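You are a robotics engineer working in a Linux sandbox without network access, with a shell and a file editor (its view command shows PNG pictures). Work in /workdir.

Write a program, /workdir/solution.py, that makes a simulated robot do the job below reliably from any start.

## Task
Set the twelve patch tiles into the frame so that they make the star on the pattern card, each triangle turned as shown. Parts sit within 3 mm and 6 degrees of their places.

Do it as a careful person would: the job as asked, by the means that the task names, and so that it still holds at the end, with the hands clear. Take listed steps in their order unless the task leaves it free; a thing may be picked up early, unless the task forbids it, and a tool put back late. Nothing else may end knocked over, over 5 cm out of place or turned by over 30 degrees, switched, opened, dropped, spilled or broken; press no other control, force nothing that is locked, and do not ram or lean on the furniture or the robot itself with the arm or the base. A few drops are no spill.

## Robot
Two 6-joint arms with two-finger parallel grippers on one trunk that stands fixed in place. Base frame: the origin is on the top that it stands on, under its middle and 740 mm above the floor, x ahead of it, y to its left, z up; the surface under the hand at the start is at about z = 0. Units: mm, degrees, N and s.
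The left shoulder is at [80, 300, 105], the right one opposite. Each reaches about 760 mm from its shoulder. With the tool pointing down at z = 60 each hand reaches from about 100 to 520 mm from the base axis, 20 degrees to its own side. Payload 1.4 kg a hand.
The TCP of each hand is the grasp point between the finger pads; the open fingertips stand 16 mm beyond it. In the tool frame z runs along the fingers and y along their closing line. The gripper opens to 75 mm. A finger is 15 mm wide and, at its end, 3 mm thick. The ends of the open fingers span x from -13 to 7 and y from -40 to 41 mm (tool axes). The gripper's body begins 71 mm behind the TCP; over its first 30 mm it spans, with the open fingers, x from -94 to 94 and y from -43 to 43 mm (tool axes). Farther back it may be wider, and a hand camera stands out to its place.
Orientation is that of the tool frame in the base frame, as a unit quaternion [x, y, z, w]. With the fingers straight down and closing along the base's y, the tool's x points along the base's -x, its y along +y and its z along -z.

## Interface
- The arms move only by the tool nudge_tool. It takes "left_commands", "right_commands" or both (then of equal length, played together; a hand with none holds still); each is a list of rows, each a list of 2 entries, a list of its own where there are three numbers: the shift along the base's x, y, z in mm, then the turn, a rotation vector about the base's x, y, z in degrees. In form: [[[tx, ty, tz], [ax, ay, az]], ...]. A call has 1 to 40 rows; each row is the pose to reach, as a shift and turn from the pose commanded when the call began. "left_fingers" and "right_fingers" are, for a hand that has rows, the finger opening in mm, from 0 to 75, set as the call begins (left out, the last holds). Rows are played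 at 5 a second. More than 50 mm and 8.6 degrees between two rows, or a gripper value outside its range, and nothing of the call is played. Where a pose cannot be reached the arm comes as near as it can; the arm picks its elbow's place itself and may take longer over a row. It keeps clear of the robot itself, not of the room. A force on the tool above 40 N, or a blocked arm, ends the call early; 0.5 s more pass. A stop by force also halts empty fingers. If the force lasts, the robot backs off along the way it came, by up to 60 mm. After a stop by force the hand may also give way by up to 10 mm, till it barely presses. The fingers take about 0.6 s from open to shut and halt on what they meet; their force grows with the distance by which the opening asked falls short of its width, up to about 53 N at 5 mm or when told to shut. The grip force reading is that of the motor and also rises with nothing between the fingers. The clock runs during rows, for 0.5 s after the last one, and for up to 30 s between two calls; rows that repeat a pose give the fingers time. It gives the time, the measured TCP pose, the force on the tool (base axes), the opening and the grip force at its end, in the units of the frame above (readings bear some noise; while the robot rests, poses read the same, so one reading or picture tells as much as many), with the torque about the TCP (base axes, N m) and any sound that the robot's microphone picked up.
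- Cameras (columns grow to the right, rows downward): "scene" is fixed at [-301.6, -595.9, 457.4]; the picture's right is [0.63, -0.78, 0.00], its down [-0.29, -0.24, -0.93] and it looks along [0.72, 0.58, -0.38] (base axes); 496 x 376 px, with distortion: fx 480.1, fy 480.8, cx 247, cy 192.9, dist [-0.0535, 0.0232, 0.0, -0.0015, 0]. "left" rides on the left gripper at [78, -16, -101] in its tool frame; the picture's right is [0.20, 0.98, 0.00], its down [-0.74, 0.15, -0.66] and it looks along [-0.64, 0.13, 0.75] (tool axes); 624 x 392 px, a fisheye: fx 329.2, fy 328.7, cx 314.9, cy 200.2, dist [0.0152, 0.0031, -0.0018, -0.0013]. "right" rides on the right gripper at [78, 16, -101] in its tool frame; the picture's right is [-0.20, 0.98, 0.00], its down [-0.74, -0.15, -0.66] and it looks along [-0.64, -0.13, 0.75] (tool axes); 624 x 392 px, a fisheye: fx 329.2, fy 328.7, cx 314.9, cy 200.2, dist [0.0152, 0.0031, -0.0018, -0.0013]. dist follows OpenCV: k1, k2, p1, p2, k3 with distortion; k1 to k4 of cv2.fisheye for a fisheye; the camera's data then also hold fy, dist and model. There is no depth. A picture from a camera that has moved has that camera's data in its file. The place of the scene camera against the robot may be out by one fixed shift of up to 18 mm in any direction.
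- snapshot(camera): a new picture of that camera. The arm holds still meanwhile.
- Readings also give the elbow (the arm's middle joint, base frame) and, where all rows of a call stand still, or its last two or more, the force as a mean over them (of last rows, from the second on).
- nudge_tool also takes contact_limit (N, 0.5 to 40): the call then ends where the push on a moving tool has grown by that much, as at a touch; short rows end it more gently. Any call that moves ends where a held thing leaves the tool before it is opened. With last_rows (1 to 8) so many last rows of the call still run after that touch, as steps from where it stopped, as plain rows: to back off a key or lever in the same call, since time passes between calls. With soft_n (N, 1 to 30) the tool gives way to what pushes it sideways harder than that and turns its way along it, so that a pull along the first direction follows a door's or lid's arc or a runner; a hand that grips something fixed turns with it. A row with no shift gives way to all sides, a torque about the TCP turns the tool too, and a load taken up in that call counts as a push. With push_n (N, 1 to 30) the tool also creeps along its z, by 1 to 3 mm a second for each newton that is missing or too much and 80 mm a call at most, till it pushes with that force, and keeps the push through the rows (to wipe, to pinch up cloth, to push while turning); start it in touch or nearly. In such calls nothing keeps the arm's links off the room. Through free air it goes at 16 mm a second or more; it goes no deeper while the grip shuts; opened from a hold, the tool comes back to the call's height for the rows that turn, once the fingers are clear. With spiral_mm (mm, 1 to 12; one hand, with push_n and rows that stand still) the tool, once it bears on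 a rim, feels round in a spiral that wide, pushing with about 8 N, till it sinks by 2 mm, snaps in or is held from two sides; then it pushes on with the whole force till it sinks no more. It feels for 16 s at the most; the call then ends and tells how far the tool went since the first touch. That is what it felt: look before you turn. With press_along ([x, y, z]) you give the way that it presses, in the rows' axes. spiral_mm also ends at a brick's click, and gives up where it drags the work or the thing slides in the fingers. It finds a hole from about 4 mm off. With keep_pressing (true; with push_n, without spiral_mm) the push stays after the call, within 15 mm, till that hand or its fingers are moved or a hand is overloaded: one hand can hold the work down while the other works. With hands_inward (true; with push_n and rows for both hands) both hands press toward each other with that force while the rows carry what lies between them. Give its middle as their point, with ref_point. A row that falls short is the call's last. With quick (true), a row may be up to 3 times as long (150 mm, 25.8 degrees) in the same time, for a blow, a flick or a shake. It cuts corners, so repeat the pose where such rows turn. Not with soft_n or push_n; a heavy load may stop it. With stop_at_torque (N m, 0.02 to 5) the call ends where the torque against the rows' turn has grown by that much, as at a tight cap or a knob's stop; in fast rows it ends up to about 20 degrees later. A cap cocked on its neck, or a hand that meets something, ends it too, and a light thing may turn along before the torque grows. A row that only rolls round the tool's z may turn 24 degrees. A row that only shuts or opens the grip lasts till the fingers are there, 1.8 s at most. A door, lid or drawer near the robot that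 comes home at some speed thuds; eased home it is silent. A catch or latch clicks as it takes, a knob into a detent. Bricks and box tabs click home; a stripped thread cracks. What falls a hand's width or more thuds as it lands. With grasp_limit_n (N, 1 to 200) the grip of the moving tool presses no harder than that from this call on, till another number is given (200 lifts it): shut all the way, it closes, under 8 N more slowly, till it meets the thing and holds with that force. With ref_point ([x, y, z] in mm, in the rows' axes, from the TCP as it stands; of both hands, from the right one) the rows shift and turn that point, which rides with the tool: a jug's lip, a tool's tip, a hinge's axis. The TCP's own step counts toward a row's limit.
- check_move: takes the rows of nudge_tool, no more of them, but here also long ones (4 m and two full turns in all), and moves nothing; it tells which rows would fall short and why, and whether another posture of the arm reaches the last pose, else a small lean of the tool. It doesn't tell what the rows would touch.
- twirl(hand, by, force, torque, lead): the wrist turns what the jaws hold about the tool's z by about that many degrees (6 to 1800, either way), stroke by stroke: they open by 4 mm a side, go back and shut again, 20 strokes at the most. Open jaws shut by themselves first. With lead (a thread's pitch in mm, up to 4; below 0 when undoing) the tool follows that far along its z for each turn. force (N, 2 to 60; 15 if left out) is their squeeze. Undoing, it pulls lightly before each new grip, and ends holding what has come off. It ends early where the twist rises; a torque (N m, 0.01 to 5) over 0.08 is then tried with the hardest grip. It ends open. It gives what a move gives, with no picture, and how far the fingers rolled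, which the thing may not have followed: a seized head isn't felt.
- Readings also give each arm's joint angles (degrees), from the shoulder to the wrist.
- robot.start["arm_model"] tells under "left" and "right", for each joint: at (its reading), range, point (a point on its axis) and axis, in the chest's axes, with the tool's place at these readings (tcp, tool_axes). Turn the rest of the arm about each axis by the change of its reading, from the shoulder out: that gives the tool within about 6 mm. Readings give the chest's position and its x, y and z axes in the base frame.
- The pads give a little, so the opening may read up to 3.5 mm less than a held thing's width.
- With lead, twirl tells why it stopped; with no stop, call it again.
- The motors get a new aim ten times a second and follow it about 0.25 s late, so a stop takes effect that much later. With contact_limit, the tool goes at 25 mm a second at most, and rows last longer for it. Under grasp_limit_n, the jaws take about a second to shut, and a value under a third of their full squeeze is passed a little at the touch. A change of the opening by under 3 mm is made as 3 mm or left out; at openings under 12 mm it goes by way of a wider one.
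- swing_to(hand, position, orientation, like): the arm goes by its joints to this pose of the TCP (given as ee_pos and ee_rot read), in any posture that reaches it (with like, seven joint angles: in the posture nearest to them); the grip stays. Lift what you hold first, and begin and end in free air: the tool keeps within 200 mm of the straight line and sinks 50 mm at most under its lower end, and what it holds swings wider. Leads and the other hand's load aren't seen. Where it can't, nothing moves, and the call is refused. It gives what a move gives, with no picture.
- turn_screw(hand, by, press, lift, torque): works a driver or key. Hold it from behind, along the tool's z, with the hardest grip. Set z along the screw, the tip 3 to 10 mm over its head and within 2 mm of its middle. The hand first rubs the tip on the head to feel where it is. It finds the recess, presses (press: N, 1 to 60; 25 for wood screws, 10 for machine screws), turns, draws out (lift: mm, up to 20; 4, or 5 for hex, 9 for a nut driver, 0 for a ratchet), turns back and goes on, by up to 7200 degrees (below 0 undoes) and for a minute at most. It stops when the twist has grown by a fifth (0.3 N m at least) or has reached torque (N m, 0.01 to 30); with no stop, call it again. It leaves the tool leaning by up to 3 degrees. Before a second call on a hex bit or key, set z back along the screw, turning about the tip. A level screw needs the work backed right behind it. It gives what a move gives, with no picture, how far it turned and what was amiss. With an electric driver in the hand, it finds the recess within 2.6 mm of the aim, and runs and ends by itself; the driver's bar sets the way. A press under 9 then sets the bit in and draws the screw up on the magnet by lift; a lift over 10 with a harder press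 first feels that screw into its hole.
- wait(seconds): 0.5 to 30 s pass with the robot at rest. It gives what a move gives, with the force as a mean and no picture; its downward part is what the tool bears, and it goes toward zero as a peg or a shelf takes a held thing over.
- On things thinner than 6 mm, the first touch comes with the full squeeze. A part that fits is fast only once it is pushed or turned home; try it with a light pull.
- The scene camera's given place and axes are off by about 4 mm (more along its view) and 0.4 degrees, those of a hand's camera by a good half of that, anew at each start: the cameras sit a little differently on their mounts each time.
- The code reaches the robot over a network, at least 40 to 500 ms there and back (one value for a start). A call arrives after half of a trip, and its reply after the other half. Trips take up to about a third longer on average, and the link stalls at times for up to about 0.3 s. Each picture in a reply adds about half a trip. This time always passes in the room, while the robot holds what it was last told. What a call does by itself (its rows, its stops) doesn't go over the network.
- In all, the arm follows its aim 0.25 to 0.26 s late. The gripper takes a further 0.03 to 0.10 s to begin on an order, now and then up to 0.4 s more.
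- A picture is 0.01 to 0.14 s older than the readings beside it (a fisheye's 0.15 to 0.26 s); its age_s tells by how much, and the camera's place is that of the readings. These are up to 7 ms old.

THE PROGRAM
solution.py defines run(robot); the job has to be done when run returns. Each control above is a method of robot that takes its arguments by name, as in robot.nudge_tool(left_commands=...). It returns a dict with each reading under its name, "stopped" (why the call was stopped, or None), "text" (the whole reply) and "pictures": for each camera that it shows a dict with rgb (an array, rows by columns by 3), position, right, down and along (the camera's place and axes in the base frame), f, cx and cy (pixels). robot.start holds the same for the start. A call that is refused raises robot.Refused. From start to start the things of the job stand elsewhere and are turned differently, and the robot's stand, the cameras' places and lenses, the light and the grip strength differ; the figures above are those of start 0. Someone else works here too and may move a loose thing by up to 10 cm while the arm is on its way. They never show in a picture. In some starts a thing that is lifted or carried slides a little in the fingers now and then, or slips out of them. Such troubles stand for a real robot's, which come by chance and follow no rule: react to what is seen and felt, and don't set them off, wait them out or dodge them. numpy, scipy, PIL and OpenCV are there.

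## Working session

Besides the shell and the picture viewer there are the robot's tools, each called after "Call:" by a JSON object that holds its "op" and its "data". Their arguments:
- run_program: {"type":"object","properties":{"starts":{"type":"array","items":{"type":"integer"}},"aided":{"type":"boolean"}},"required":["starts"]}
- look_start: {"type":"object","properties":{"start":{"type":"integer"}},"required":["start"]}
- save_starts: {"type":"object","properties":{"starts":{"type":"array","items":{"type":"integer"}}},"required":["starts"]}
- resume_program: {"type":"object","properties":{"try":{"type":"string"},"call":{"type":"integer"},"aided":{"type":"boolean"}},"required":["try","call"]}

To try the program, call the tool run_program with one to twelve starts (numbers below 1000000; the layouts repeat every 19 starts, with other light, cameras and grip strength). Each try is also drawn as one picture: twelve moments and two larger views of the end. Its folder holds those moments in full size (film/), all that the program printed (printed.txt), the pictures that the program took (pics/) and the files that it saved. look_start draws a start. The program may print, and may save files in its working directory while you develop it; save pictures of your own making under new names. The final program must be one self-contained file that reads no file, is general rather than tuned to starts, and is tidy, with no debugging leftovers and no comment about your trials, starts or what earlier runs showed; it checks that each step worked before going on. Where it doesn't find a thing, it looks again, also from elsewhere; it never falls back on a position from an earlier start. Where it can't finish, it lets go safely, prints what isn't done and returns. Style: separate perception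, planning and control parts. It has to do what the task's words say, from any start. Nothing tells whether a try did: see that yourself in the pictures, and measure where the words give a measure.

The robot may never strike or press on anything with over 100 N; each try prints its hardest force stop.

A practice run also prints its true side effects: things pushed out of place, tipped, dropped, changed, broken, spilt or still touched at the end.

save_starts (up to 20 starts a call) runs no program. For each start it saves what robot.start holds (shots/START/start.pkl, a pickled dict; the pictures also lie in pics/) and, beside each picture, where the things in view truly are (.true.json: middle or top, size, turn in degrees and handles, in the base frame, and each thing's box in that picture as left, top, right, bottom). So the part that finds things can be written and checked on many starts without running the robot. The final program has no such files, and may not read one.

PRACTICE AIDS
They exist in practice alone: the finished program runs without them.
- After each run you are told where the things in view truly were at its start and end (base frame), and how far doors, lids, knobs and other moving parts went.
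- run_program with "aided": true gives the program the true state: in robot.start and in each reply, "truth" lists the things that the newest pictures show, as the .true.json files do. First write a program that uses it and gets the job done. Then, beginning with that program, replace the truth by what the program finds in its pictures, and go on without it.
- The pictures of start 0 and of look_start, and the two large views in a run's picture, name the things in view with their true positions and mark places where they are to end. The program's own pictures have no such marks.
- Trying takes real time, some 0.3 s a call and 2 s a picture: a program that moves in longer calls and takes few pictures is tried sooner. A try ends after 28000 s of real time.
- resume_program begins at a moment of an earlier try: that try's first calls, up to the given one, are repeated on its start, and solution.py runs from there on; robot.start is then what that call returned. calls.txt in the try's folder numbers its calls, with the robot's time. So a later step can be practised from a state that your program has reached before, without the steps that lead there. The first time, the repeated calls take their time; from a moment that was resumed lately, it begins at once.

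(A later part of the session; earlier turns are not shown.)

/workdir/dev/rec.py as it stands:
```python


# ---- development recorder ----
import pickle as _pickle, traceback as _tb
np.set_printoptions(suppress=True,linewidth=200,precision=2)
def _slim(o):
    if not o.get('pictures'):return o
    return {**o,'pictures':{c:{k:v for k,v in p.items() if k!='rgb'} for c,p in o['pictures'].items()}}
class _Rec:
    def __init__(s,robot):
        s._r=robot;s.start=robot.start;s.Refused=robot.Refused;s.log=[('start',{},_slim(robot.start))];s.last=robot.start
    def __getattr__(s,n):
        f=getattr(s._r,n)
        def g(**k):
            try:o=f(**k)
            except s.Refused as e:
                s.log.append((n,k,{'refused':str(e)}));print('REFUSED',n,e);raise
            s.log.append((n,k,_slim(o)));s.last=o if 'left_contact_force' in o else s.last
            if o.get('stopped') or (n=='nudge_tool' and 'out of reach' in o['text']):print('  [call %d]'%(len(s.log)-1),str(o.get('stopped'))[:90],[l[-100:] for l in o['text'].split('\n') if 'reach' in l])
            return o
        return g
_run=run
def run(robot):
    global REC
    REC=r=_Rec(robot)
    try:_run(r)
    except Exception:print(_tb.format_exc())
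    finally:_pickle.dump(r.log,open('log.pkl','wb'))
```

Call:
{"op": "run_program", "data": {"starts": [9,1,171], "aided": true}}

```text
start 9: the program ran to its end; ended at 532 s after 284 calls; force stops 0; side effects: none; picture: runs/022_start9/film.png
truly, at the start (base frame, mm): red patch tile middle [384.0, -195.0, 18.0], turned -56.0 degrees; blue patch tile middle [373.0, -281.0, 18.0], turned 111.0 degrees; blue patch tile middle [424.0, 154.0, 18.0], turned 26.0 degrees; red patch tile middle [213.0, 329.0, 18.0], turned -37.0 degrees; blue patch tile middle [165.0, 192.0, 18.0], turned -25.0 degrees; blue patch tile middle [453.0, -278.0, 17.0], turned -173.0 degrees; red patch tile middle [461.0, 295.0, 15.0], turned -126.0 degrees; blue patch tile middle [274.0, -370.0, 18.0], turned -78.0 degrees; blue patch tile middle [194.0, -355.0, 18.0], turned 91.0 degrees; red patch tile middle [212.0, -213.0, 18.0], turned 69.0 degrees; blue patch tile middle [340.0, 343.0, 18.0], turned 73.0 degrees; blue patch tile middle [283.0, 175.0, 18.0], turned 108.0 degrees; label feeder middle [281.0, 310.0, -84.0], turned -90.0 degrees; patch frame middle [295.0, -20.0, 23.0], turned -90.0 degrees; purple work board middle [295.0, -20.0, 4.0], turned -90.0 degrees; star pattern card middle [582.0, -23.0, 133.0], turned -91.0 degrees
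truly, at the end (base frame, mm): red patch tile middle [325.0, -50.0, 28.0], turned 0.0 degrees; blue patch tile middle [205.0, -50.0, 28.0], turned 90.0 degrees; blue patch tile middle [385.0, 10.0, 28.0], turned -90.0 degrees; red patch tile middle [265.0, 10.0, 28.0], turned -180.0 degrees; blue patch tile middle [205.0, 10.0, 28.0], turned -180.0 degrees; blue patch tile middle [325.0, -110.0, 28.0], turned -180.0 degrees; red patch tile middle [265.0, -50.0, 28.0], turned -90.0 degrees; blue patch tile middle [385.0, -50.0, 28.0], turned 0.0 degrees; blue patch tile middle [265.0, -110.0, 28.0], turned -89.0 degrees; red patch tile middle [325.0, 10.0, 28.0], turned 90.0 degrees; blue patch tile middle [265.0, 70.0, 28.0], turned 0.0 degrees; blue patch tile middle [325.0, 70.0, 28.0], turned 90.0 degrees; label feeder middle [281.0, 310.0, -84.0], turned -90.0 degrees; patch frame middle [295.0, -20.0, 23.0], turned -90.0 degrees; purple work board middle [295.0, -20.0, 4.0], turned -90.0 degrees; grooved post middle [406.0, 356.0, -278.0], turned -95.0 degrees
JOLT at call 45 [-8.12 40.5   0.   -5.87]
JOLT at call 109 [ -0.15 -15.57   0.    14.  ]
JOLT at call 165 [ 26.43  57.15   0.   -11.42]
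JOLT at call 215 [ 38.25 -54.61   0.   -11.17]
All twelve tiles sit in the frame as the card shows.

start 1: the program ran to its end; ended at 761 s after 441 calls; force stops 0; side effects: none; picture: runs/022_start1/film.png
truly, at the start (base frame, mm): red patch tile middle [433.0, -177.0, 18.0], turned -27.0 degrees; blue patch tile middle [391.0, -342.0, 18.0], turned -162.0 degrees; blue patch tile middle [409.0, 210.0, 18.0], turned 55.0 degrees; red patch tile middle [466.0, 319.0, 18.0], turned 158.0 degrees; blue patch tile middle [250.0, 225.0, 18.0], turned -91.0 degrees; blue patch tile middle [490.0, -275.0, 18.0], turned 142.0 degrees; red patch tile middle [321.0, 391.0, 18.0], turned 14.0 degrees; blue patch tile middle [208.0, -181.0, 18.0], turned -41.0 degrees; blue patch tile middle [186.0, -303.0, 17.0], turned 93.0 degrees; red patch tile middle [304.0, -323.0, 18.0], turned 88.0 degrees; blue patch tile middle [183.0, 269.0, 16.0], turned 102.0 degrees; blue patch tile middle [324.0, 213.0, 18.0], turned -18.0 degrees; teal work board middle [300.0, -315.0, -118.0], turned -90.0 degrees; patch frame middle [345.0, 30.0, 23.0], turned -90.0 degrees; purple work board middle [345.0, 30.0, 4.0], turned -90.0 degrees; star pattern card middle [625.0, 37.0, 133.0], turned -93.0 degrees
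truly, at the end (base frame, mm): red patch tile middle [376.0, 0.0, 28.0], turned 0.0 degrees; blue patch tile middle [315.0, -60.0, 28.0], turned -90.0 degrees; blue patch tile middle [435.0, 60.0, 28.0], turned -91.0 degrees; red patch tile middle [375.0, 60.0, 28.0], turned 89.0 degrees; blue patch tile middle [255.0, 60.0, 28.0], turned -180.0 degrees; blue patch tile middle [375.0, -60.0, 28.0], turned -180.0 degrees; red patch tile middle [315.0, 60.0, 28.0], turned -180.0 degrees; blue patch tile middle [315.0, 120.0, 28.0], turned 0.0 degrees; blue patch tile middle [256.0, 0.0, 28.0], turned 90.0 degrees; red patch tile middle [315.0, 0.0, 28.0], turned -90.0 degrees; blue patch tile middle [375.0, 120.0, 28.0], turned 90.0 degrees; blue patch tile middle [435.0, 0.0, 28.0], turned 0.0 degrees; teal work board middle [300.0, -315.0, -118.0], turned -90.0 degrees; patch frame middle [345.0, 30.0, 23.0], turned -90.0 degrees; purple work board middle [345.0, 30.0, 4.0], turned -90.0 degrees
JOLT at call 46 [ 34.73 -29.21   0.    12.08]
JOLT at call 98 [ -1.82 -16.35   0.     9.02]
JOLT at call 141 [12.   59.68  0.   -3.66]
JOLT at call 220 [11.2  -2.63  0.   19.25]
  [call 298] None [" as the arm can: row 2 (row 2: the arm would meet the robot's body; short by 6.0 mm and 0.0 degrees)"]
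All twelve tiles sit in the frame as the card shows.

start 171: the program ran to its end; ended at 542 s after 288 calls; force stops 0; side effects: none; picture: runs/022_start171/film.png
truly, at the start (base frame, mm): red patch tile middle [430.0, -165.0, 18.0], turned -83.0 degrees; blue patch tile middle [470.0, -252.0, 18.0], turned -166.0 degrees; blue patch tile middle [457.0, 234.0, 18.0], turned 158.0 degrees; red patch tile middle [265.0, 210.0, 18.0], turned -176.0 degrees; blue patch tile middle [339.0, 236.0, 18.0], turned 176.0 degrees; blue patch tile middle [301.0, -321.0, 18.0], turned -81.0 degrees; red patch tile middle [289.0, 335.0, 18.0], turned 135.0 degrees; blue patch tile middle [378.0, -351.0, 18.0], turned 102.0 degrees; blue patch tile middle [201.0, -309.0, 18.0], turned 178.0 degrees; red patch tile middle [495.0, -323.0, 18.0], turned -80.0 degrees; blue patch tile middle [411.0, 389.0, 18.0], turned -91.0 degrees; blue patch tile middle [299.0, 411.0, 18.0], turned -31.0 degrees; label feeder middle [331.0, 360.0, -84.0], turned -90.0 degrees; patch frame middle [345.0, 30.0, 23.0], turned -90.0 degrees; purple work board middle [345.0, 30.0, 4.0], turned -90.0 degrees; star pattern card middle [626.0, -26.0, 133.0], turned -91.0 degrees
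truly, at the end (base frame, mm): red patch tile middle [315.0, 0.0, 28.0], turned -90.0 degrees; blue patch tile middle [375.0, -60.0, 28.0], turned 180.0 degrees; blue patch tile middle [255.0, 60.0, 28.0], turned -180.0 degrees; red patch tile middle [315.0, 60.0, 28.0], turned 180.0 degrees; blue patch tile middle [375.0, 120.0, 28.0], turned 90.0 degrees; blue patch tile middle [435.0, 1.0, 28.0], turned 0.0 degrees; red patch tile middle [375.0, 60.0, 28.0], turned 90.0 degrees; blue patch tile middle [315.0, -60.0, 28.0], turned -90.0 degrees; blue patch tile middle [255.0, 0.0, 28.0], turned 90.0 degrees; red patch tile middle [375.0, 0.0, 28.0], turned 0.0 degrees; blue patch tile middle [435.0, 60.0, 28.0], turned -90.0 degrees; blue patch tile middle [315.0, 120.0, 28.0], turned 0.0 degrees; label feeder middle [331.0, 360.0, -84.0], turned -90.0 degrees; patch frame middle [345.0, 30.0, 23.0], turned -90.0 degrees; purple work board middle [345.0, 30.0, 4.0], turned -90.0 degrees; grooved post middle [371.0, 404.0, -278.0], turned -82.0 degrees
JOLT at call 47 [-17.29   8.86   0.   -12.23]
JOLT at call 95 [ 2.8  70.16  0.   -7.96]
JOLT at call 125 [ -9.2   33.87   0.   -15.31]
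JOLT at call 170 [-23.23  74.66   0.     1.9 ]
All twelve tiles sit in the frame as the card shows.
```

```bash
cd /workdir && ls && ls dev && wc -l src/*.py && cat dev/build.sh && cat dev/all.sh
```

```text
__pycache__
dev
pics
runs
shots
solution.py
src
start0
all.sh
arm0.py
build.sh
cam.py
cmp.sh
dump.py
e3.py
e4.py
e5.py
e6.py
e7.py
ed.py
fit0.py
kin.py
load.py
mont.py
poses0.pkl
rec.py
ref.py
replay.py
smoke.py
t1.py
t10.py
t11.py
t12.py
t13.py
t14.py
t15.py
t16.py
t17.py
t18.py
t19.py
t2.py
t20.py
t21.py
t22.py
t23.py
t24.py
t25.py
t26.py
t27.py
t28.py
t29.py
t3.py
t30.py
t31.py
t32.py
t33.py
t34.py
t35.py
t36.py
t37.py
t38.py
t39.py
t4.py
t40.py
t41.py
t42.py
t43.py
t44.py
t5.py
t6.py
t7.py
t8.py
t9.py
templates.pkl
tex.py
vf.py
vt.py
  181 src/a_geometry.py
  249 src/b_view.py
  118 src/c_calibration.py
   55 src/d_frame.py
  164 src/e_tiles.py
   84 src/f_card.py
  135 src/g_world.py
  208 src/j_plan.py
  112 src/m_hand.py
  302 src/z_job.py
 1608 total
#!/bin/bash
# usage: build.sh [extra files]; "final" builds without recorder
cd /workdir
if [ "$1" = final ]; then cat src/[a-z]_*.py > solution.py
elif [ -z "$1" ]; then cat src/[a-z]_*.py dev/rec.py > solution.py
else cat src/[a-y]_*.py "$@" dev/rec.py > solution.py; fi
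python3 -m py_compile solution.py && wc -l solution.py
#!/bin/bash
# all.sh RUN : traces every start of a run, two at a time
cd /workdir; export OMP_NUM_THREADS=1 OPENBLAS_NUM_THREADS=1
ls -d runs/$(printf %03d $1)_start* | sed 's/.*start//' | xargs -P2 -I{} python3 dev/dump.py $1 {} >/dev/null
```

```bash
cd /workdir && cat src/z_job.py
```

```text
# =============================================================================
# The job
# =============================================================================

class Job:
    """Looks, plans and carries tile after tile until the frame shows the card's pattern."""
    MOST_MOVES = 45
    RELEASE = 53        # opening that frees a tile between its neighbours

    def __init__(self, robot):
        sides = ("left", "right")
        calibration = Calibration({side: Kinematics(robot.start, side) for side in sides},
                                  {side: read_mount(robot.start, side) for side in sides})
        self.hands = {side: Hand(robot, side, calibration) for side in sides}
        self.world = World(calibration)
        self.planner = Planner(self.world)
        self.busy = None    # the hand that is away from its rest

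    # ---- moving about ----

    def make_way_for(self, hand):
        if self.busy not in (None, hand):
            self.rest(self.busy)
        self.busy = hand

    def travel(self, hand, goal, fingers=None):
        """Brings a hand to a pose through free air; true if it got there with what it holds."""
        self.make_way_for(hand)
        for _ in range(3):
            way = goal and self.planner.way(hand.side, hand.pose, goal, hand.held and hand.held.pose)
            if way is None:
                return False
            hand.move(way, fingers=fingers)
            if hand.held and not hand.grips_tile:
                return False
            miss = hand.pose.minus(goal)
            if norm(miss[:3]) < 6 and norm(miss[3:]) < 4:
                return True
        return False

    def rest(self, hand):
        self.travel(hand, self.planner.outlook(hand.side, [280, hand.sign * 350, 115], hand.sign * 10))
        self.busy = None

    def look(self, hand):
        sight = self.world.update(hand.look(), hand.side, hand.reading, hand.held)
        if sight.held:
            hand.held.pose = sight.held
        return sight

    def look_from(self, hand, position, yaw, pitch=0):
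        """Looks from a place, with shut fingers as they hide less; None if the hand can't get there."""
        if self.travel(hand, self.planner.outlook(hand.side, position, yaw, pitch), fingers=0):
            return self.look(hand)
        return None

    # ---- finding things ----

    def find_frame(self, hand):
        """Looks till the frame has been seen from two places, which also tells where the hand truly is."""
        seen = 0
        for x, y, yaw in ((250, 150, -30), (320, 140, -80), (220, 100, -10), (300, 220, -50), (200, 170, -70)):
            sight = self.look_from(hand, [x, hand.sign * y, 125], hand.sign * yaw)
            seen += bool(sight and sight.shows_frame)
            if seen == 2:
                break
        return seen > 0

    def read_card(self, hand):
        """Looks at the card past the fingers; a partial reading tells where to aim next."""
        block = self.world.frame.p * [1, 1, 0] + [260, -50, 135]
        for x, y, aside in ((260, 180, 30), (260, 180, 30), (230, 120, -33), (300, 220, 22), (240, 100, 40)):
            position = np.array([x, hand.sign * y, 150])
            way = block - position + 120 * X
            yaw = np.degrees(np.arctan2(way[1], way[0])) + hand.sign * aside
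            if self.travel(hand, self.planner.outlook(hand.side, position, yaw, 40), fingers=0):
                card = read_card(hand.look(), hand.camera, block)
                if card and card.complete:
                    self.world.card = card
                    return
                block = card.pose.p if card else block

    def survey(self, hand, thorough=False):
        """Looks over the hand's side of the table till no tile is missing."""
        usual = [(240, -20, -20, -60), (240, -10, -10, 0), (290, -10, -20, 60), (290, 20, -20, 60), (240, 30, -20, 60)]
        further = [(240, -70, 0, 60), (340, -50, -10, -60), (380, -40, -10, -60), (160, 20, -20, 0),
                   (340, 30, -20, 60), (380, 10, -20, 60), (420, 20, -10, 60)]
        for radius, bearing, pitch, roll in further + usual if thorough else usual:
            if self.world.tiles_missing():
                position = hand.arm.points[0] * [1, 1, 0] + turn(hand.sign * bearing * Z) @ [radius, 0, 115]
                self.look_from(hand, position, hand.sign * (bearing + roll), pitch)

    def hands_in_turn(self):
        return sorted(self.hands.values(), key=lambda hand: hand is not self.busy)

    def inspect(self):
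        """Looks afresh at every tile in the frame; true if all of them sit as the card shows."""
        for tile in self.world.tiles:
            tile.doubt = np.inf
        for x, y, yaw in ((-50, 45, -10), (40, 45, -10), (-40, 10, -50), (50, 70, -60)):
            for hand in self.hands_in_turn():
                unsure = [tile for tile in self.world.tiles if tile.seat and tile.doubt > 2]
                if any(hand.sign * self.world.frame.local(tile.pose.p)[1] > 0 for tile in unsure):
                    self.look_from(hand, self.world.frame.place([x, hand.sign * y, 85]), hand.sign * yaw)
        return not self.world.open_cells()

    # ---- carrying a tile ----

    def sight_tile(self, hand, tile, within):
        """Looks, and gives the tile as it lies now if that is about where it was."""
        tile.doubt = np.inf
        near = [seen for seen in self.look(hand).tiles if seen.colour == tile.colour
                and norm(seen.pose.p - tile.pose.p) < within and abs(seen.pose.minus(tile.pose)[5]) < 15]
        return near[0] if near else None

    def pick(self, hand, move):
        """Takes the move's tile and lifts it; gives the pose at which it lay, or None."""
        tool = move.tile.pose @ move.grasp
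        if not self.travel(hand, approach(move.tile.pose, move.grasp), self.planner.opening_for(tool, move.tile)):
            self.planner.shun(tool, 3)
            return None
        tile = self.sight_tile(hand, move.tile, 25)
        if tile is None:
            self.planner.shun(tool)
        if tile is None or (self.world.is_home(tile) and not self.world.is_home(move.tile)):
            return None
        tool, above = tile.pose @ move.grasp, approach(tile.pose, move.grasp)
        opening = self.planner.opening_for(tool, tile)
        if abs(opening - hand.opening) > 3:
            hand.open(opening)
        near = tool.shifted(-18 * tool.R[:, 2])
        if hand.move([near, near, tool], step=10) and self.close_on(hand, tile, move.grasp):
            self.world.tiles = [other for other in self.world.tiles if norm(other.pose.p - tile.pose.p) > 15]
            out_of_pocket = [tool.shifted(HOVER * Z)] if over_frame(self.world.frame, tile.pose.p) else []
            hand.move(out_of_pocket + [above], step=12)
            return tile.pose
        self.planner.shun(tool)
        hand.open(opening)
        hand.move([above], step=12)
        self.look(hand)
        return None

    def close_on(self, hand, tile, grasp):
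        """Shuts the fingers, once they are seen to stand on either side of the tile."""
        tile = self.sight_tile(hand, tile, 12) or tile
        miss = hand.pose.minus(tile.pose @ grasp)
        if norm(miss[:3]) > 8:
            return False
        if abs(miss[2]) > 1.5 or norm(miss[:2]) > 4:
            hand.move([tile.pose @ grasp])
        hand.shut()
        if hand.grips_tile:
            lay = hand.pose.inverse() @ tile.pose
            hand.held = Tile(tile.colour, Pose(lay.p * [1, 0, 1], grasp.R.T))
        return hand.grips_tile

    def off_seat(self, hand, cell, turns):
        """The twist by which the held tile is away from its seat."""
        return (hand.pose @ hand.held.pose).minus(self.world.frame @ seated(cell, turns))

    def over_seat(self, hand, cell, turns, shift):
        """The tool pose that holds the tile so far from its seat."""
        return (self.world.frame @ seated(cell, turns)).shifted(shift) @ hand.held.pose.inverse()

    def bring_over(self, hand, cell, turns):
        """Carries the held tile to above its pocket; true once the pocket is seen there, and empty."""
        for rise in (0, 0, 25, 50):
            above = lifted(self.world.frame @ seated(cell, turns)).shifted(rise * Z)
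            if not self.travel(hand, above @ hand.held.pose.inverse()):
                return False
            if self.look(hand).shows_frame and norm(self.off_seat(hand, cell, turns)[:2]) < 8:
                return not self.world.tiles_over(cell)
            if self.world.frame_amiss:
                self.find_frame(hand)
        return False

    def line_up(self, hand, cell, turns, aim):
        """Brings the held tile just over its pocket; true once it is seen to be there."""
        for attempt in range(5):
            if not (hand.move([self.over_seat(hand, cell, turns, aim + HOVER * Z)], step=10) and hand.grips_tile):
                return False
            sight = self.look(hand)
            miss = self.off_seat(hand, cell, turns)
            near = norm(miss[:2] - aim[:2]) < 1.4 + 0.3 * attempt and abs(miss[2] - HOVER) < 3 and norm(miss[3:]) < 1.5
            if near and (sight.shows_frame and sight.held or attempt > 1):
                return True
        return False

    def insert(self, hand, cell, turns):
        """Sets the held tile into a pocket; true once it is seen to lie flat in it.

        If it lands on the rim, the next aim makes up for the way in which it has strayed.
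        """
        aim = np.zeros(3)
        for _ in range(5):
            if not (self.bring_over(hand, cell, turns) and self.line_up(hand, cell, turns, aim)):
                return False
            hand.move([self.over_seat(hand, cell, turns, aim - 0.5 * Z)], step=3, touching=True)
            self.world.calibration.loosen_frame(0.5, 0.15)
            if not hand.grips_tile:
                return False
            self.look(hand)
            miss = self.off_seat(hand, cell, turns)
            if miss[2] < RIM - FLOOR - 2.5 and norm(miss[:2]) < 3 and norm(miss[3:]) < 4:
                return True
            aim[:2] = np.clip(0.6 * (aim[:2] - miss[:2]), -1.5, 1.5)
        return False

    def lay_down(self, hand, place):
        if self.travel(hand, lifted(place) @ hand.held.pose.inverse()):
            hand.move([place @ hand.held.pose.inverse()], step=10, touching=True)

    def let_go(self, hand):
        """Opens the fingers, rises and looks what has become of the tile."""
        hand.open(self.RELEASE)
        hand.move([hand.pose.shifted(Z * max(0.0, CARRY_Z + 22 - hand.pose.p[2]))], step=12)
        self.look(hand)

    def choose_move(self):
        """The planner's best move whose grasp the robot can take without meeting itself, or None."""
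        for _ in range(60):
            move = self.planner.next_move(self.busy and self.busy.side) or self.planner.shifting_move()
            if move is None:
                break
            hand, tool = self.hands[move.side], move.tile.pose @ move.grasp
            self.make_way_for(hand)
            way = self.planner.way(hand.side, hand.pose, approach(move.tile.pose, move.grasp), None)
            if way and hand.can_follow(way + [tool]):
                return move
            self.planner.shun(tool, 4)
        return None

    def carry(self, move):
        hand = self.hands[move.side]
        place = self.pick(hand, move)
        if place is None:
            return
        if move.spot and hand.grips_tile:
            self.lay_down(hand, move.spot)
        elif hand.grips_tile and not self.insert(hand, move.cell, move.turns) and hand.grips_tile:
            self.planner.shun(self.world.frame @ seated(move.cell, move.turns) @ move.grasp)
            self.lay_down(hand, place)
        self.let_go(hand)

    # ---- the whole ----

    def prepare(self):
        for hand in self.hands.values():
            self.find_frame(hand)
            if self.world.frame_known and not self.world.card:
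                self.read_card(hand)
            if self.world.card:
                self.survey(hand)

    def work(self):
        """Does the job; gives None, or what isn't done."""
        for _ in range(2):
            if not self.world.card:
                self.prepare()
        if not self.world.card:
            return "no tile is set: " + ("the card can't be read" if self.world.frame_known else "no frame was found")
        missing, stuck = 0, 0
        for _ in range(self.MOST_MOVES):
            if self.world.frame_amiss:
                self.find_frame(self.hands_in_turn()[0])
            if self.world.tiles_missing() > missing:
                for hand in self.hands_in_turn():
                    self.survey(hand, thorough=True)
            missing = self.world.tiles_missing()
            if not self.world.open_cells() and self.inspect():
                return None
            move = self.choose_move()
            if move:
                self.carry(move)
            elif stuck < 2:
                stuck, missing = stuck + 1, 0
                self.planner.shunned.clear()
                for hand in self.hands_in_turn():
                    self.find_frame(hand)
            else:
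                break
        cells = ", ".join(f"row {4 - i} column {4 - j}" for i, j in self.world.open_cells())
        return f"no right tile sits in {cells}" if cells else None

    def finish(self):
        """Leaves the hands empty and clear of the work."""
        for hand in self.hands_in_turn():
            if hand.held:
                hand.move([hand.pose.shifted(-Z * max(0.0, hand.pose.p[2] - 45))], step=8, touching=True)
                self.let_go(hand)
        if self.busy:
            self.rest(self.busy)


def run(robot):
    job = Job(robot)
    try:
        undone = job.work()
    except robot.Refused as refusal:
        undone = f"the robot refused a call: {refusal}"
    job.finish()
    print(f"Not done: {undone}." if undone else "All twelve tiles sit in the frame as the card shows.")
```

```bash
cd /workdir && cat src/a_geometry.py src/b_view.py
```

```text
"""Sets twelve patch tiles into their frame as the pattern card shows.

Parts: geometry and kinematics, perception, planning, control, and the job.
Lengths are in mm, angles in degrees and forces in N.
"""
import copy
import itertools
from dataclasses import dataclass, replace

import cv2
import numpy as np
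from scipy.optimize import linear_sum_assignment
from scipy.spatial.transform import Rotation

# =============================================================================
# Geometry and kinematics
# =============================================================================

BOARD_Z = 8.0           # top of the work board
TILE = 45.0             # side of a tile
TILE_HEIGHT = 19.0
OUTLINE = 44.5          # side of a tile as a picture shows it
BEVEL = 1.0             # of a tile's edges
FRAME = 260.0           # side of the frame
PITCH = 60.0            # from pocket to pocket
POCKET = 46.5           # side of a pocket
RIM = 16.0              # top of the frame above its foot
FLOOR = 9.3             # floor of a pocket above the frame's foot
FINGER_TIP = 16.0       # fingertips beyond the TCP

X, Y, Z = np.eye(3)
SIDES = np.array([X, Y, -X, -Y])
TOOL_DOWN = np.diag([-1.0, 1.0, -1.0])
TILE_CORNERS = np.array([*itertools.product((-TILE / 2, TILE / 2), (-TILE / 2, TILE / 2), (0, -TILE_HEIGHT))])
CORNERS = [(i, j) for i in (0, 3) for j in (0, 3)]
CELLS = [c for c in itertools.product(range(4), repeat=2) if c not in CORNERS]


def turn(vector):
    """Rotation matrices for rotation vectors."""
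    vector = np.asarray(vector, float)
    matrix = Rotation.from_rotvec(vector.reshape(-1, 3), degrees=True).as_matrix()
    return matrix.reshape(vector.shape[:-1] + (3, 3))


def turn_vector(matrix):
    """Rotation vectors for rotation matrices."""
    vector = Rotation.from_matrix(matrix.reshape(-1, 3, 3)).as_rotvec(degrees=True)
    return vector.reshape(matrix.shape[:-2] + (3,))


def wrap(angle, period=360.0):
    return (angle + period / 2) % period - period / 2


def norm(vectors):
    return np.linalg.norm(vectors, axis=-1)


def unit(vectors):
    return vectors / np.maximum(norm(vectors), 1e-9)[..., None]


class Pose:
    """A rigid transform: position p and rotation matrix R."""

    def __init__(self, p=(0, 0, 0), R=np.eye(3)):
        self.p, self.R = np.array(p, float), np.array(R, float)

    @staticmethod
    def level(p, yaw):
        return Pose(p, turn(yaw * Z))

    def __matmul__(self, other):
        return Pose(self.place(other.p), self.R @ other.R)

    def inverse(self):
        return Pose(-self.p @ self.R, self.R.T)

    def place(self, points):
        """From this pose's own axes to the outer ones."""
        return np.asarray(points) @ self.R.T + self.p

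    def local(self, points):
        """From the outer axes to this pose's own."""
        return (np.asarray(points) - self.p) @ self.R

    def shifted(self, shift):
        return Pose(self.p + shift, self.R)

    def moved(self, twist):
        """Shifted by twist[:3] and turned about its own origin by twist[3:]."""
        return Pose(self.p + twist[:3], turn(twist[3:]) @ self.R)

    def minus(self, other):
        """The twist that moves `other` here."""
        return np.r_[self.p - other.p, turn_vector(self.R @ other.R.T)]

    @property
    def yaw(self):
        return np.degrees(np.arctan2(self.R[1, 0] - self.R[0, 1], self.R[0, 0] + self.R[1, 1]))

    @property
    def tilt(self):
        return np.degrees(np.arccos(np.clip(self.R[2, 2], -1, 1)))


def cell_centre(cell, height=0.0):
    return np.array([(cell[0] - 1.5) * PITCH, (cell[1] - 1.5) * PITCH, height])


def seated(cell, turns=0):
    """The pose, in the frame's axes, of a tile that sits in a pocket; its origin is the middle of its top."""
    return Pose.level(cell_centre(cell, FLOOR + TILE_HEIGHT), 90 * turns)


def over_frame(frame, point, border=0.0):
    return np.abs(frame.local(point)[:2]).max() < FRAME / 2 + border


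def pointing_down(position, yaw, pitch=0.0):
    """A tool pose; with a positive pitch the fingers point away from the camera's side."""
    return Pose(position, turn(yaw * Z) @ turn(-pitch * Y) @ TOOL_DOWN)


class Kinematics:
    """One arm's joints as the robot describes them; works on whole batches."""

    def __init__(self, start, side):
        model, chest = start["arm_model"][side], np.array(start["chest position"])
        self.used = norm(np.array(model["axis"])) > 0.5
        self.home = np.array(model["at"])[self.used]
        self.limits = np.array(model["range"])[self.used]
        self.points = np.array(model["point"])[self.used] + chest
        self.axes = unit(np.array(model["axis"])[self.used])
        self.tool = Pose(model["tcp"] + chest, turn(turn_vector(np.array(model["tool_axes"]).T)))

    def chain(self, q):
        """The tool's position and rotation, and each joint's point and axis."""
        turns = turn((q - self.home)[..., None] * self.axes)
        R, shift = np.broadcast_to(np.eye(3), q.shape[:-1] + (3, 3)), np.zeros(q.shape[:-1] + (3,))
        points, axes = [], []
        for j, point in enumerate(self.points):
            points.append(R @ point + shift)
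            axes.append(R @ self.axes[j])
            R = R @ turns[..., j, :, :]
            shift = points[-1] - R @ point
        return R @ self.tool.p + shift, R @ self.tool.R, np.stack(points, -2), np.stack(axes, -2)

    def pose(self, q):
        return Pose(*self.chain(q)[:2])

    @staticmethod
    def jacobian(p, points, axes):
        """Twist at p for each degree of each joint."""
        shifts = np.radians(np.cross(axes, p[..., None, :] - points))
        return np.concatenate([shifts, axes], -1).swapaxes(-1, -2)

    def solve(self, poses):
        """Joint angles for each pose; NaN where the arm is too short."""
        p, R = np.array([a.p for a in poses]), np.array([a.R for a in poses])
        q = np.tile(self.home, (len(poses), 1))
        weight = np.array([1, 1, 1, 3, 3, 3.0])
        for _ in range(30):
            at_p, at_R, points, axes = self.chain(q)
            miss = np.concatenate([p - at_p, turn_vector(R @ at_R.swapaxes(1, 2))], 1) * weight
            if norm(miss).max() < 0.01:
                break
            J = self.jacobian(at_p, points, axes) * weight[:, None]
            Jt = J.swapaxes(1, 2)
            step = np.linalg.solve(Jt @ J + 0.01 * np.eye(6), Jt @ miss[..., None])[..., 0]
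            q = q + step / np.maximum(np.abs(step).max(1, keepdims=True) / 20, 1)
        q[norm(miss) > 0.2] = np.nan
        return wrap(q)

    def margin(self, q):
        """How far the joints stay from their nearest end."""
        room = np.minimum(q - self.limits[:, 0], self.limits[:, 1] - q).min(-1)
        return np.where(np.isnan(room), -90.0, room)


# =============================================================================
# Perception: pictures and edge fitting
# =============================================================================

# Outline of the two open fingers in the left tool's axes; the right hand is its mirror image.
FINGER_OUTLINES = (
    (-1, [(9, -39, 10), (4.5, -37.5, 14), (-48, -37.5, -51), (-16, -52, -72), (4.5, -62, -62),
          (5.5, -61.5, -53), (13, -43, -17)]),
    (1, [(5.5, 39, 18.5), (-4, 37.5, 16), (-45, 37.5, -37), (14, 54, -73), (14, 53.5, -55), (8, 45, -18.5)]),
)
BODY_ROW = 0.83         # below this share of its height a hand picture shows the gripper's body
BODY_TINT = np.array([1.05, 1.0, 0.94])     # of that dark grey body in a picture without a colour cast

# Colour differences that rise across the different kinds of edge.
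BRIGHTER = np.array([1, 1, 1]) / 3
BLUER = np.array([-1.0, 0, 1])
REDDER = np.array([1.0, -1, 0])
YELLOWER = np.array([0, 1.0, -1])


def sample(image, pixels):
    """Bilinear values of an image at pixel positions of any shape."""
    flat = pixels.reshape(-1, 2).astype(np.float32)
    grid = np.resize(flat, (len(flat) // 1024 + 1, 1024, 2))
    values = cv2.remap(image, grid, None, cv2.INTER_LINEAR, borderMode=cv2.BORDER_REPLICATE)
    channels = image.shape[2:]
    return values.reshape((-1,) + channels)[:len(flat)].reshape(pixels.shape[:-1] + channels)


def colour_cast(rgb):
    """How much too strong each colour of a hand picture is, as the gripper's body tells."""
    rows, columns = rgb.shape[:2]
    body = np.median(rgb[int((BODY_ROW + 0.05) * rows):, columns // 3:-columns // 3], (0, 1)) + 0.5
    return np.clip(body / body[1] / BODY_TINT, 0.7, 1.4)


class View:
    """A picture of a hand's fisheye camera, rid of its colour cast, and which of its pixels the gripper hides."""

    def __init__(self, picture, cast, mount, opening):
        self.rgb = np.minimum(picture["rgb"] / cast, 255 / cast.max()).astype(np.float32)
        self.glare = (picture["rgb"].max(2) > 245).astype(np.uint8)
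        self.focal = np.array([picture["f"], picture["fy"]])
        self.centre = np.array([picture["cx"], picture["cy"]])
        self.bend = np.r_[np.array(picture["dist"])[::-1], 1.0]
        self.size = np.array(self.rgb.shape[1::-1])
        self.mount, self.opening = mount, opening
        self.hidden = self._gripper_mask()

    def _gripper_mask(self):
        mask = np.zeros(self.rgb.shape[:2], np.uint8)
        mirror = np.array([1, -np.sign(self.mount.p[1]), 1])
        steps = np.linspace(0, 1, 6)[:, None, None]
        for side, outline in FINGER_OUTLINES:
            corners = (np.array(outline) - side * Y * (75 - self.opening) / 2) * mirror
            points = (corners + steps * (np.roll(corners, -1, 0) - corners)).swapaxes(0, 1)
            cv2.fillPoly(mask, [self.project(self.mount.local(points.reshape(-1, 3))).astype(np.int32)], 1)
        columns = (self.size[0] * np.array([0.15, 0.85])).astype(int)
        mask[int(BODY_ROW * self.size[1]):, columns[0]:columns[1]] = 1
        mask = cv2.dilate(mask, cv2.getStructuringElement(cv2.MORPH_ELLIPSE, (11, 11)))
        mask[:2] = mask[-2:] = mask[:, :2] = mask[:, -2:] = 1
        return mask

    def project(self, points):
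        """Pixels of points given in the camera's axes."""
        radius = np.maximum(norm(points[..., :2]), 1e-9)
        angle = np.minimum(np.arctan2(radius, points[..., 2]), 1.5)
        bent = angle * np.polyval(self.bend, angle ** 2)
        return points[..., :2] * (bent / radius)[..., None] * self.focal + self.centre

    def rays(self, pixels):
        """Unit rays of pixels, in the camera's axes."""
        flat = (np.asarray(pixels, float) - self.centre) / self.focal
        angle = bent = np.maximum(norm(flat), 1e-9)
        for _ in range(4):
            angle = bent / np.polyval(self.bend, angle ** 2)
        return np.concatenate([flat * (np.sin(angle) / bent)[..., None], np.cos(angle)[..., None]], -1)

    def shows(self, pixels):
        return sample(self.hidden, pixels) == 0

    def unmasked(self):
        """The same view for things that lie before the fingers."""
        view = copy.copy(self)
        view.hidden = np.pad(np.zeros_like(self.hidden)[2:-2, 2:-2], 2, constant_values=1)
        return view

    def past_tile(self, pose):
        """The same view for things that lie beyond a tile with this pose in the camera's axes."""
        view = copy.copy(self)
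        outline = cv2.convexHull(self.project(pose.place(1.08 * TILE_CORNERS)).astype(np.int32))
        view.hidden = cv2.fillConvexPoly(self.hidden.copy(), outline, 1)
        return view

    def colours(self, points):
        """The colours at points given in the camera's axes, and which of them are in sight."""
        pixels = self.project(points)
        return sample(self.rgb, pixels), self.shows(pixels) & (points[..., 2] > 0)


class Map:
    """A square of a plane as a view shows it, seen squarely; `plane` is in the camera's axes."""

    def __init__(self, view, plane, half, step):
        self.plane, self.step = plane, step
        ticks = np.arange(-half, half + step / 2, step)
        self.points = np.stack(np.meshgrid(ticks, ticks, [0.0], indexing="ij"), -1)[:, :, 0]
        seen = plane.place(self.points)
        self.rgb, self.shown = view.colours(seen)
        self.shown &= np.abs(unit(seen) @ plane.R[:, 2]) > 0.4

    def window(self, half, yaw):
        """The points of a filter's window, in the axes of a thing with this yaw."""
        ticks = np.arange(-round(half / self.step), round(half / self.step) + 1) * self.step
        return np.stack(np.meshgrid(ticks, ticks, [0.0], indexing="ij"), -1)[:, :, 0] @ turn(yaw * Z)

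    def match(self, values, kernel):
        return cv2.filter2D((values * self.shown).astype(np.float32), -1, kernel.astype(np.float32),
                            borderType=cv2.BORDER_CONSTANT)

    def peaks(self, scores, yaws, floor, apart):
        """Poses at which the scores, one layer a yaw, are highest; the best comes first."""
        best, poses = np.max(scores, 0), []
        while best.max() > floor:
            at = np.unravel_index(best.argmax(), best.shape)
            yaw = yaws[np.argmax([layer[at] for layer in scores])]
            poses.append(self.plane @ Pose.level(self.points[at], yaw))
            best[norm(self.points - self.points[at]) < apart] = floor
        return poses


@dataclass
class Edges:
    """Points on a thing's edges, in its own axes."""
    points: np.ndarray
    along: np.ndarray       # the edge's direction
    across: np.ndarray      # the way in which `rise` is expected
    rise: np.ndarray        # the colour difference that rises across the edge
    weight: np.ndarray
    level: np.ndarray       # what that difference has to reach, as a share of the brightness

    @staticmethod
    def line(middle, along, half, count, across, rise, weight=1.0, level=-np.inf):
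        points = middle + np.linspace(-half, half, count)[:, None] * along
        return Edges(points, *(np.array([value] * count) for value in (along, across, rise, weight, level)))

    @staticmethod
    def join(parts):
        return Edges(*(np.concatenate(values) for values in zip(*(vars(p).values() for p in parts))))

    def where(self, chosen):
        return Edges(*(values[chosen] for values in vars(self).values()))

    def placed(self, pose):
        return replace(self, points=pose.place(self.points), along=self.along @ pose.R.T, across=self.across @ pose.R.T)


def behind_tiles(points, eye, tiles):
    """Which points a tile hides from the eye."""
    hidden = np.zeros(len(points), bool)
    half = np.array([TILE, TILE, TILE_HEIGHT]) / 2 + 0.8
    for tile in tiles:
        start = tile.local(eye) + Z * TILE_HEIGHT / 2
        way = tile.local(points) + Z * TILE_HEIGHT / 2 - start
        way[np.abs(way) < 1e-9] = 1e-9
        ends = np.stack([(-half - start) / way, (half - start) / way])
        enter, leave = ends.min(0).max(1), ends.max(0).min(1)
        hidden |= (enter < leave) & (enter < 1 - 6 / norm(way))
    return hidden


def find_edges(view, edges, reach):
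    """Looks up to `reach` pixels to either side of edges given in the camera's axes.

    Returns the pixel found for each point, the normal in the picture, whether the
    point is in sight, which one lost in glare is not, and whether an edge was found there.
    """
    pixels = view.project(edges.points)
    along = unit(view.project(edges.points + 0.5 * edges.along) - pixels)
    normal = np.stack([-along[:, 1], along[:, 0]], 1)
    normal *= np.sign(((view.project(edges.points + 0.5 * edges.across) - pixels) * normal).sum(1))[:, None]
    stride = 0.5 if reach < 10 else 1.0
    steps = np.arange(-reach - 1.5, reach + 1.51, stride)
    line = pixels[:, None] + steps[:, None] * normal[:, None]
    colours = sum(sample(view.rgb, line + k * along[:, None]) for k in (-1.5, 0, 1.5)) / 3
    value, light, shown = (colours * edges.rise[:, None]).sum(2), colours.mean(2) + 15, view.shows(line)
    slope = (value[:, 3:] - value[:, :-3]) * (shown[:, 3:] & shown[:, :-3]) / light.mean(1, keepdims=True)
    offsets = (steps[3:] + steps[:-3]) / 2
    beyond = np.minimum(np.searchsorted(steps, offsets[1:-1] + 2.5), len(steps) - 1)
    reached = (value / light)[:, beyond] > edges.level[:, None]
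    peak = (slope[:, 1:-1] >= slope[:, :-2]) & (slope[:, 1:-1] > slope[:, 2:]) & reached
    score = slope[:, 1:-1] * peak * np.exp(-0.5 * (offsets[1:-1] / reach) ** 2)
    best, rows = score.argmax(1) + 1, np.arange(len(pixels))
    before, top, after = slope[rows, best - 1], slope[rows, best], slope[rows, best + 1]
    offset = offsets[best] + stride * np.clip((after - before) / np.maximum(2 * (2 * top - before - after), 1e-6), -1, 1)
    found = view.shows(pixels) & (score.max(1) > 0.03)
    in_sight = found | view.shows(pixels) & (sample(view.glare, pixels) == 0)
    return pixels + offset[:, None] * normal, normal, in_sight, found


@dataclass
class Fit:
    """A thing's pose in the camera's axes, as its edges tell it."""
    pose: Pose
    information: np.ndarray     # of the edges alone, about a twist of the pose
    matched: int                # edge points that lie where the pose puts them
    in_sight: int

    @property
    def share(self):
        return self.matched / max(self.in_sight, 1)

    @property
    def covariance(self):
        return np.linalg.inv(self.information + 1e-6 * np.eye(6)) + np.diag([0.1] * 3 + [0.04] * 3) ** 2


def fit_edges(view, model, start, prior, covariance, reaches):
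    """Fits a pose, in the camera's axes, to the picture, searching ever more narrowly.

    `model(pose, reach)` gives the edges to look for; `prior` and `covariance` tell
    where the thing is expected.
    """
    pose, stiffness = start, np.linalg.inv(covariance)
    for reach in reaches:
        edges = model(pose, reach)
        target, normal, in_sight, found = find_edges(view, edges.placed(pose), reach)
        points, target, normal = edges.points[found], target[found], normal[found]
        if len(points) < 10:
            return Fit(pose, np.zeros((6, 6)), 0, in_sight.sum())
        for scale in reach * np.array([0.6, 0.4, 0.25, 0.25]):
            at = pose.place(points)
            pixels = view.project(at)
            miss = ((pixels - target) * normal).sum(1)
            slope = np.stack([((view.project(at + 0.1 * axis) - pixels) * normal).sum(1) / 0.1 for axis in (X, Y, Z)], 1)
            J = np.hstack([slope, np.radians(np.cross(at - pose.p, slope))])
            weight = edges.weight[found] / (1 + (miss / scale) ** 2) / (1.5 * scale) ** 2
            information = (J.T * weight) @ J
            pull = (J.T * weight) @ miss + stiffness @ pose.minus(prior)
            pose = pose.moved(-np.linalg.solve(information + stiffness, pull))
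    return Fit(pose, information, (np.abs(miss) < 1.0).sum(), in_sight.sum())


def spread(axes, shifts, turns):
    """Covariance of a twist with these deviations along and about the given axes."""
    both = np.kron(np.eye(2), axes)
    return (both * np.r_[shifts, turns] ** 2) @ both.T
```

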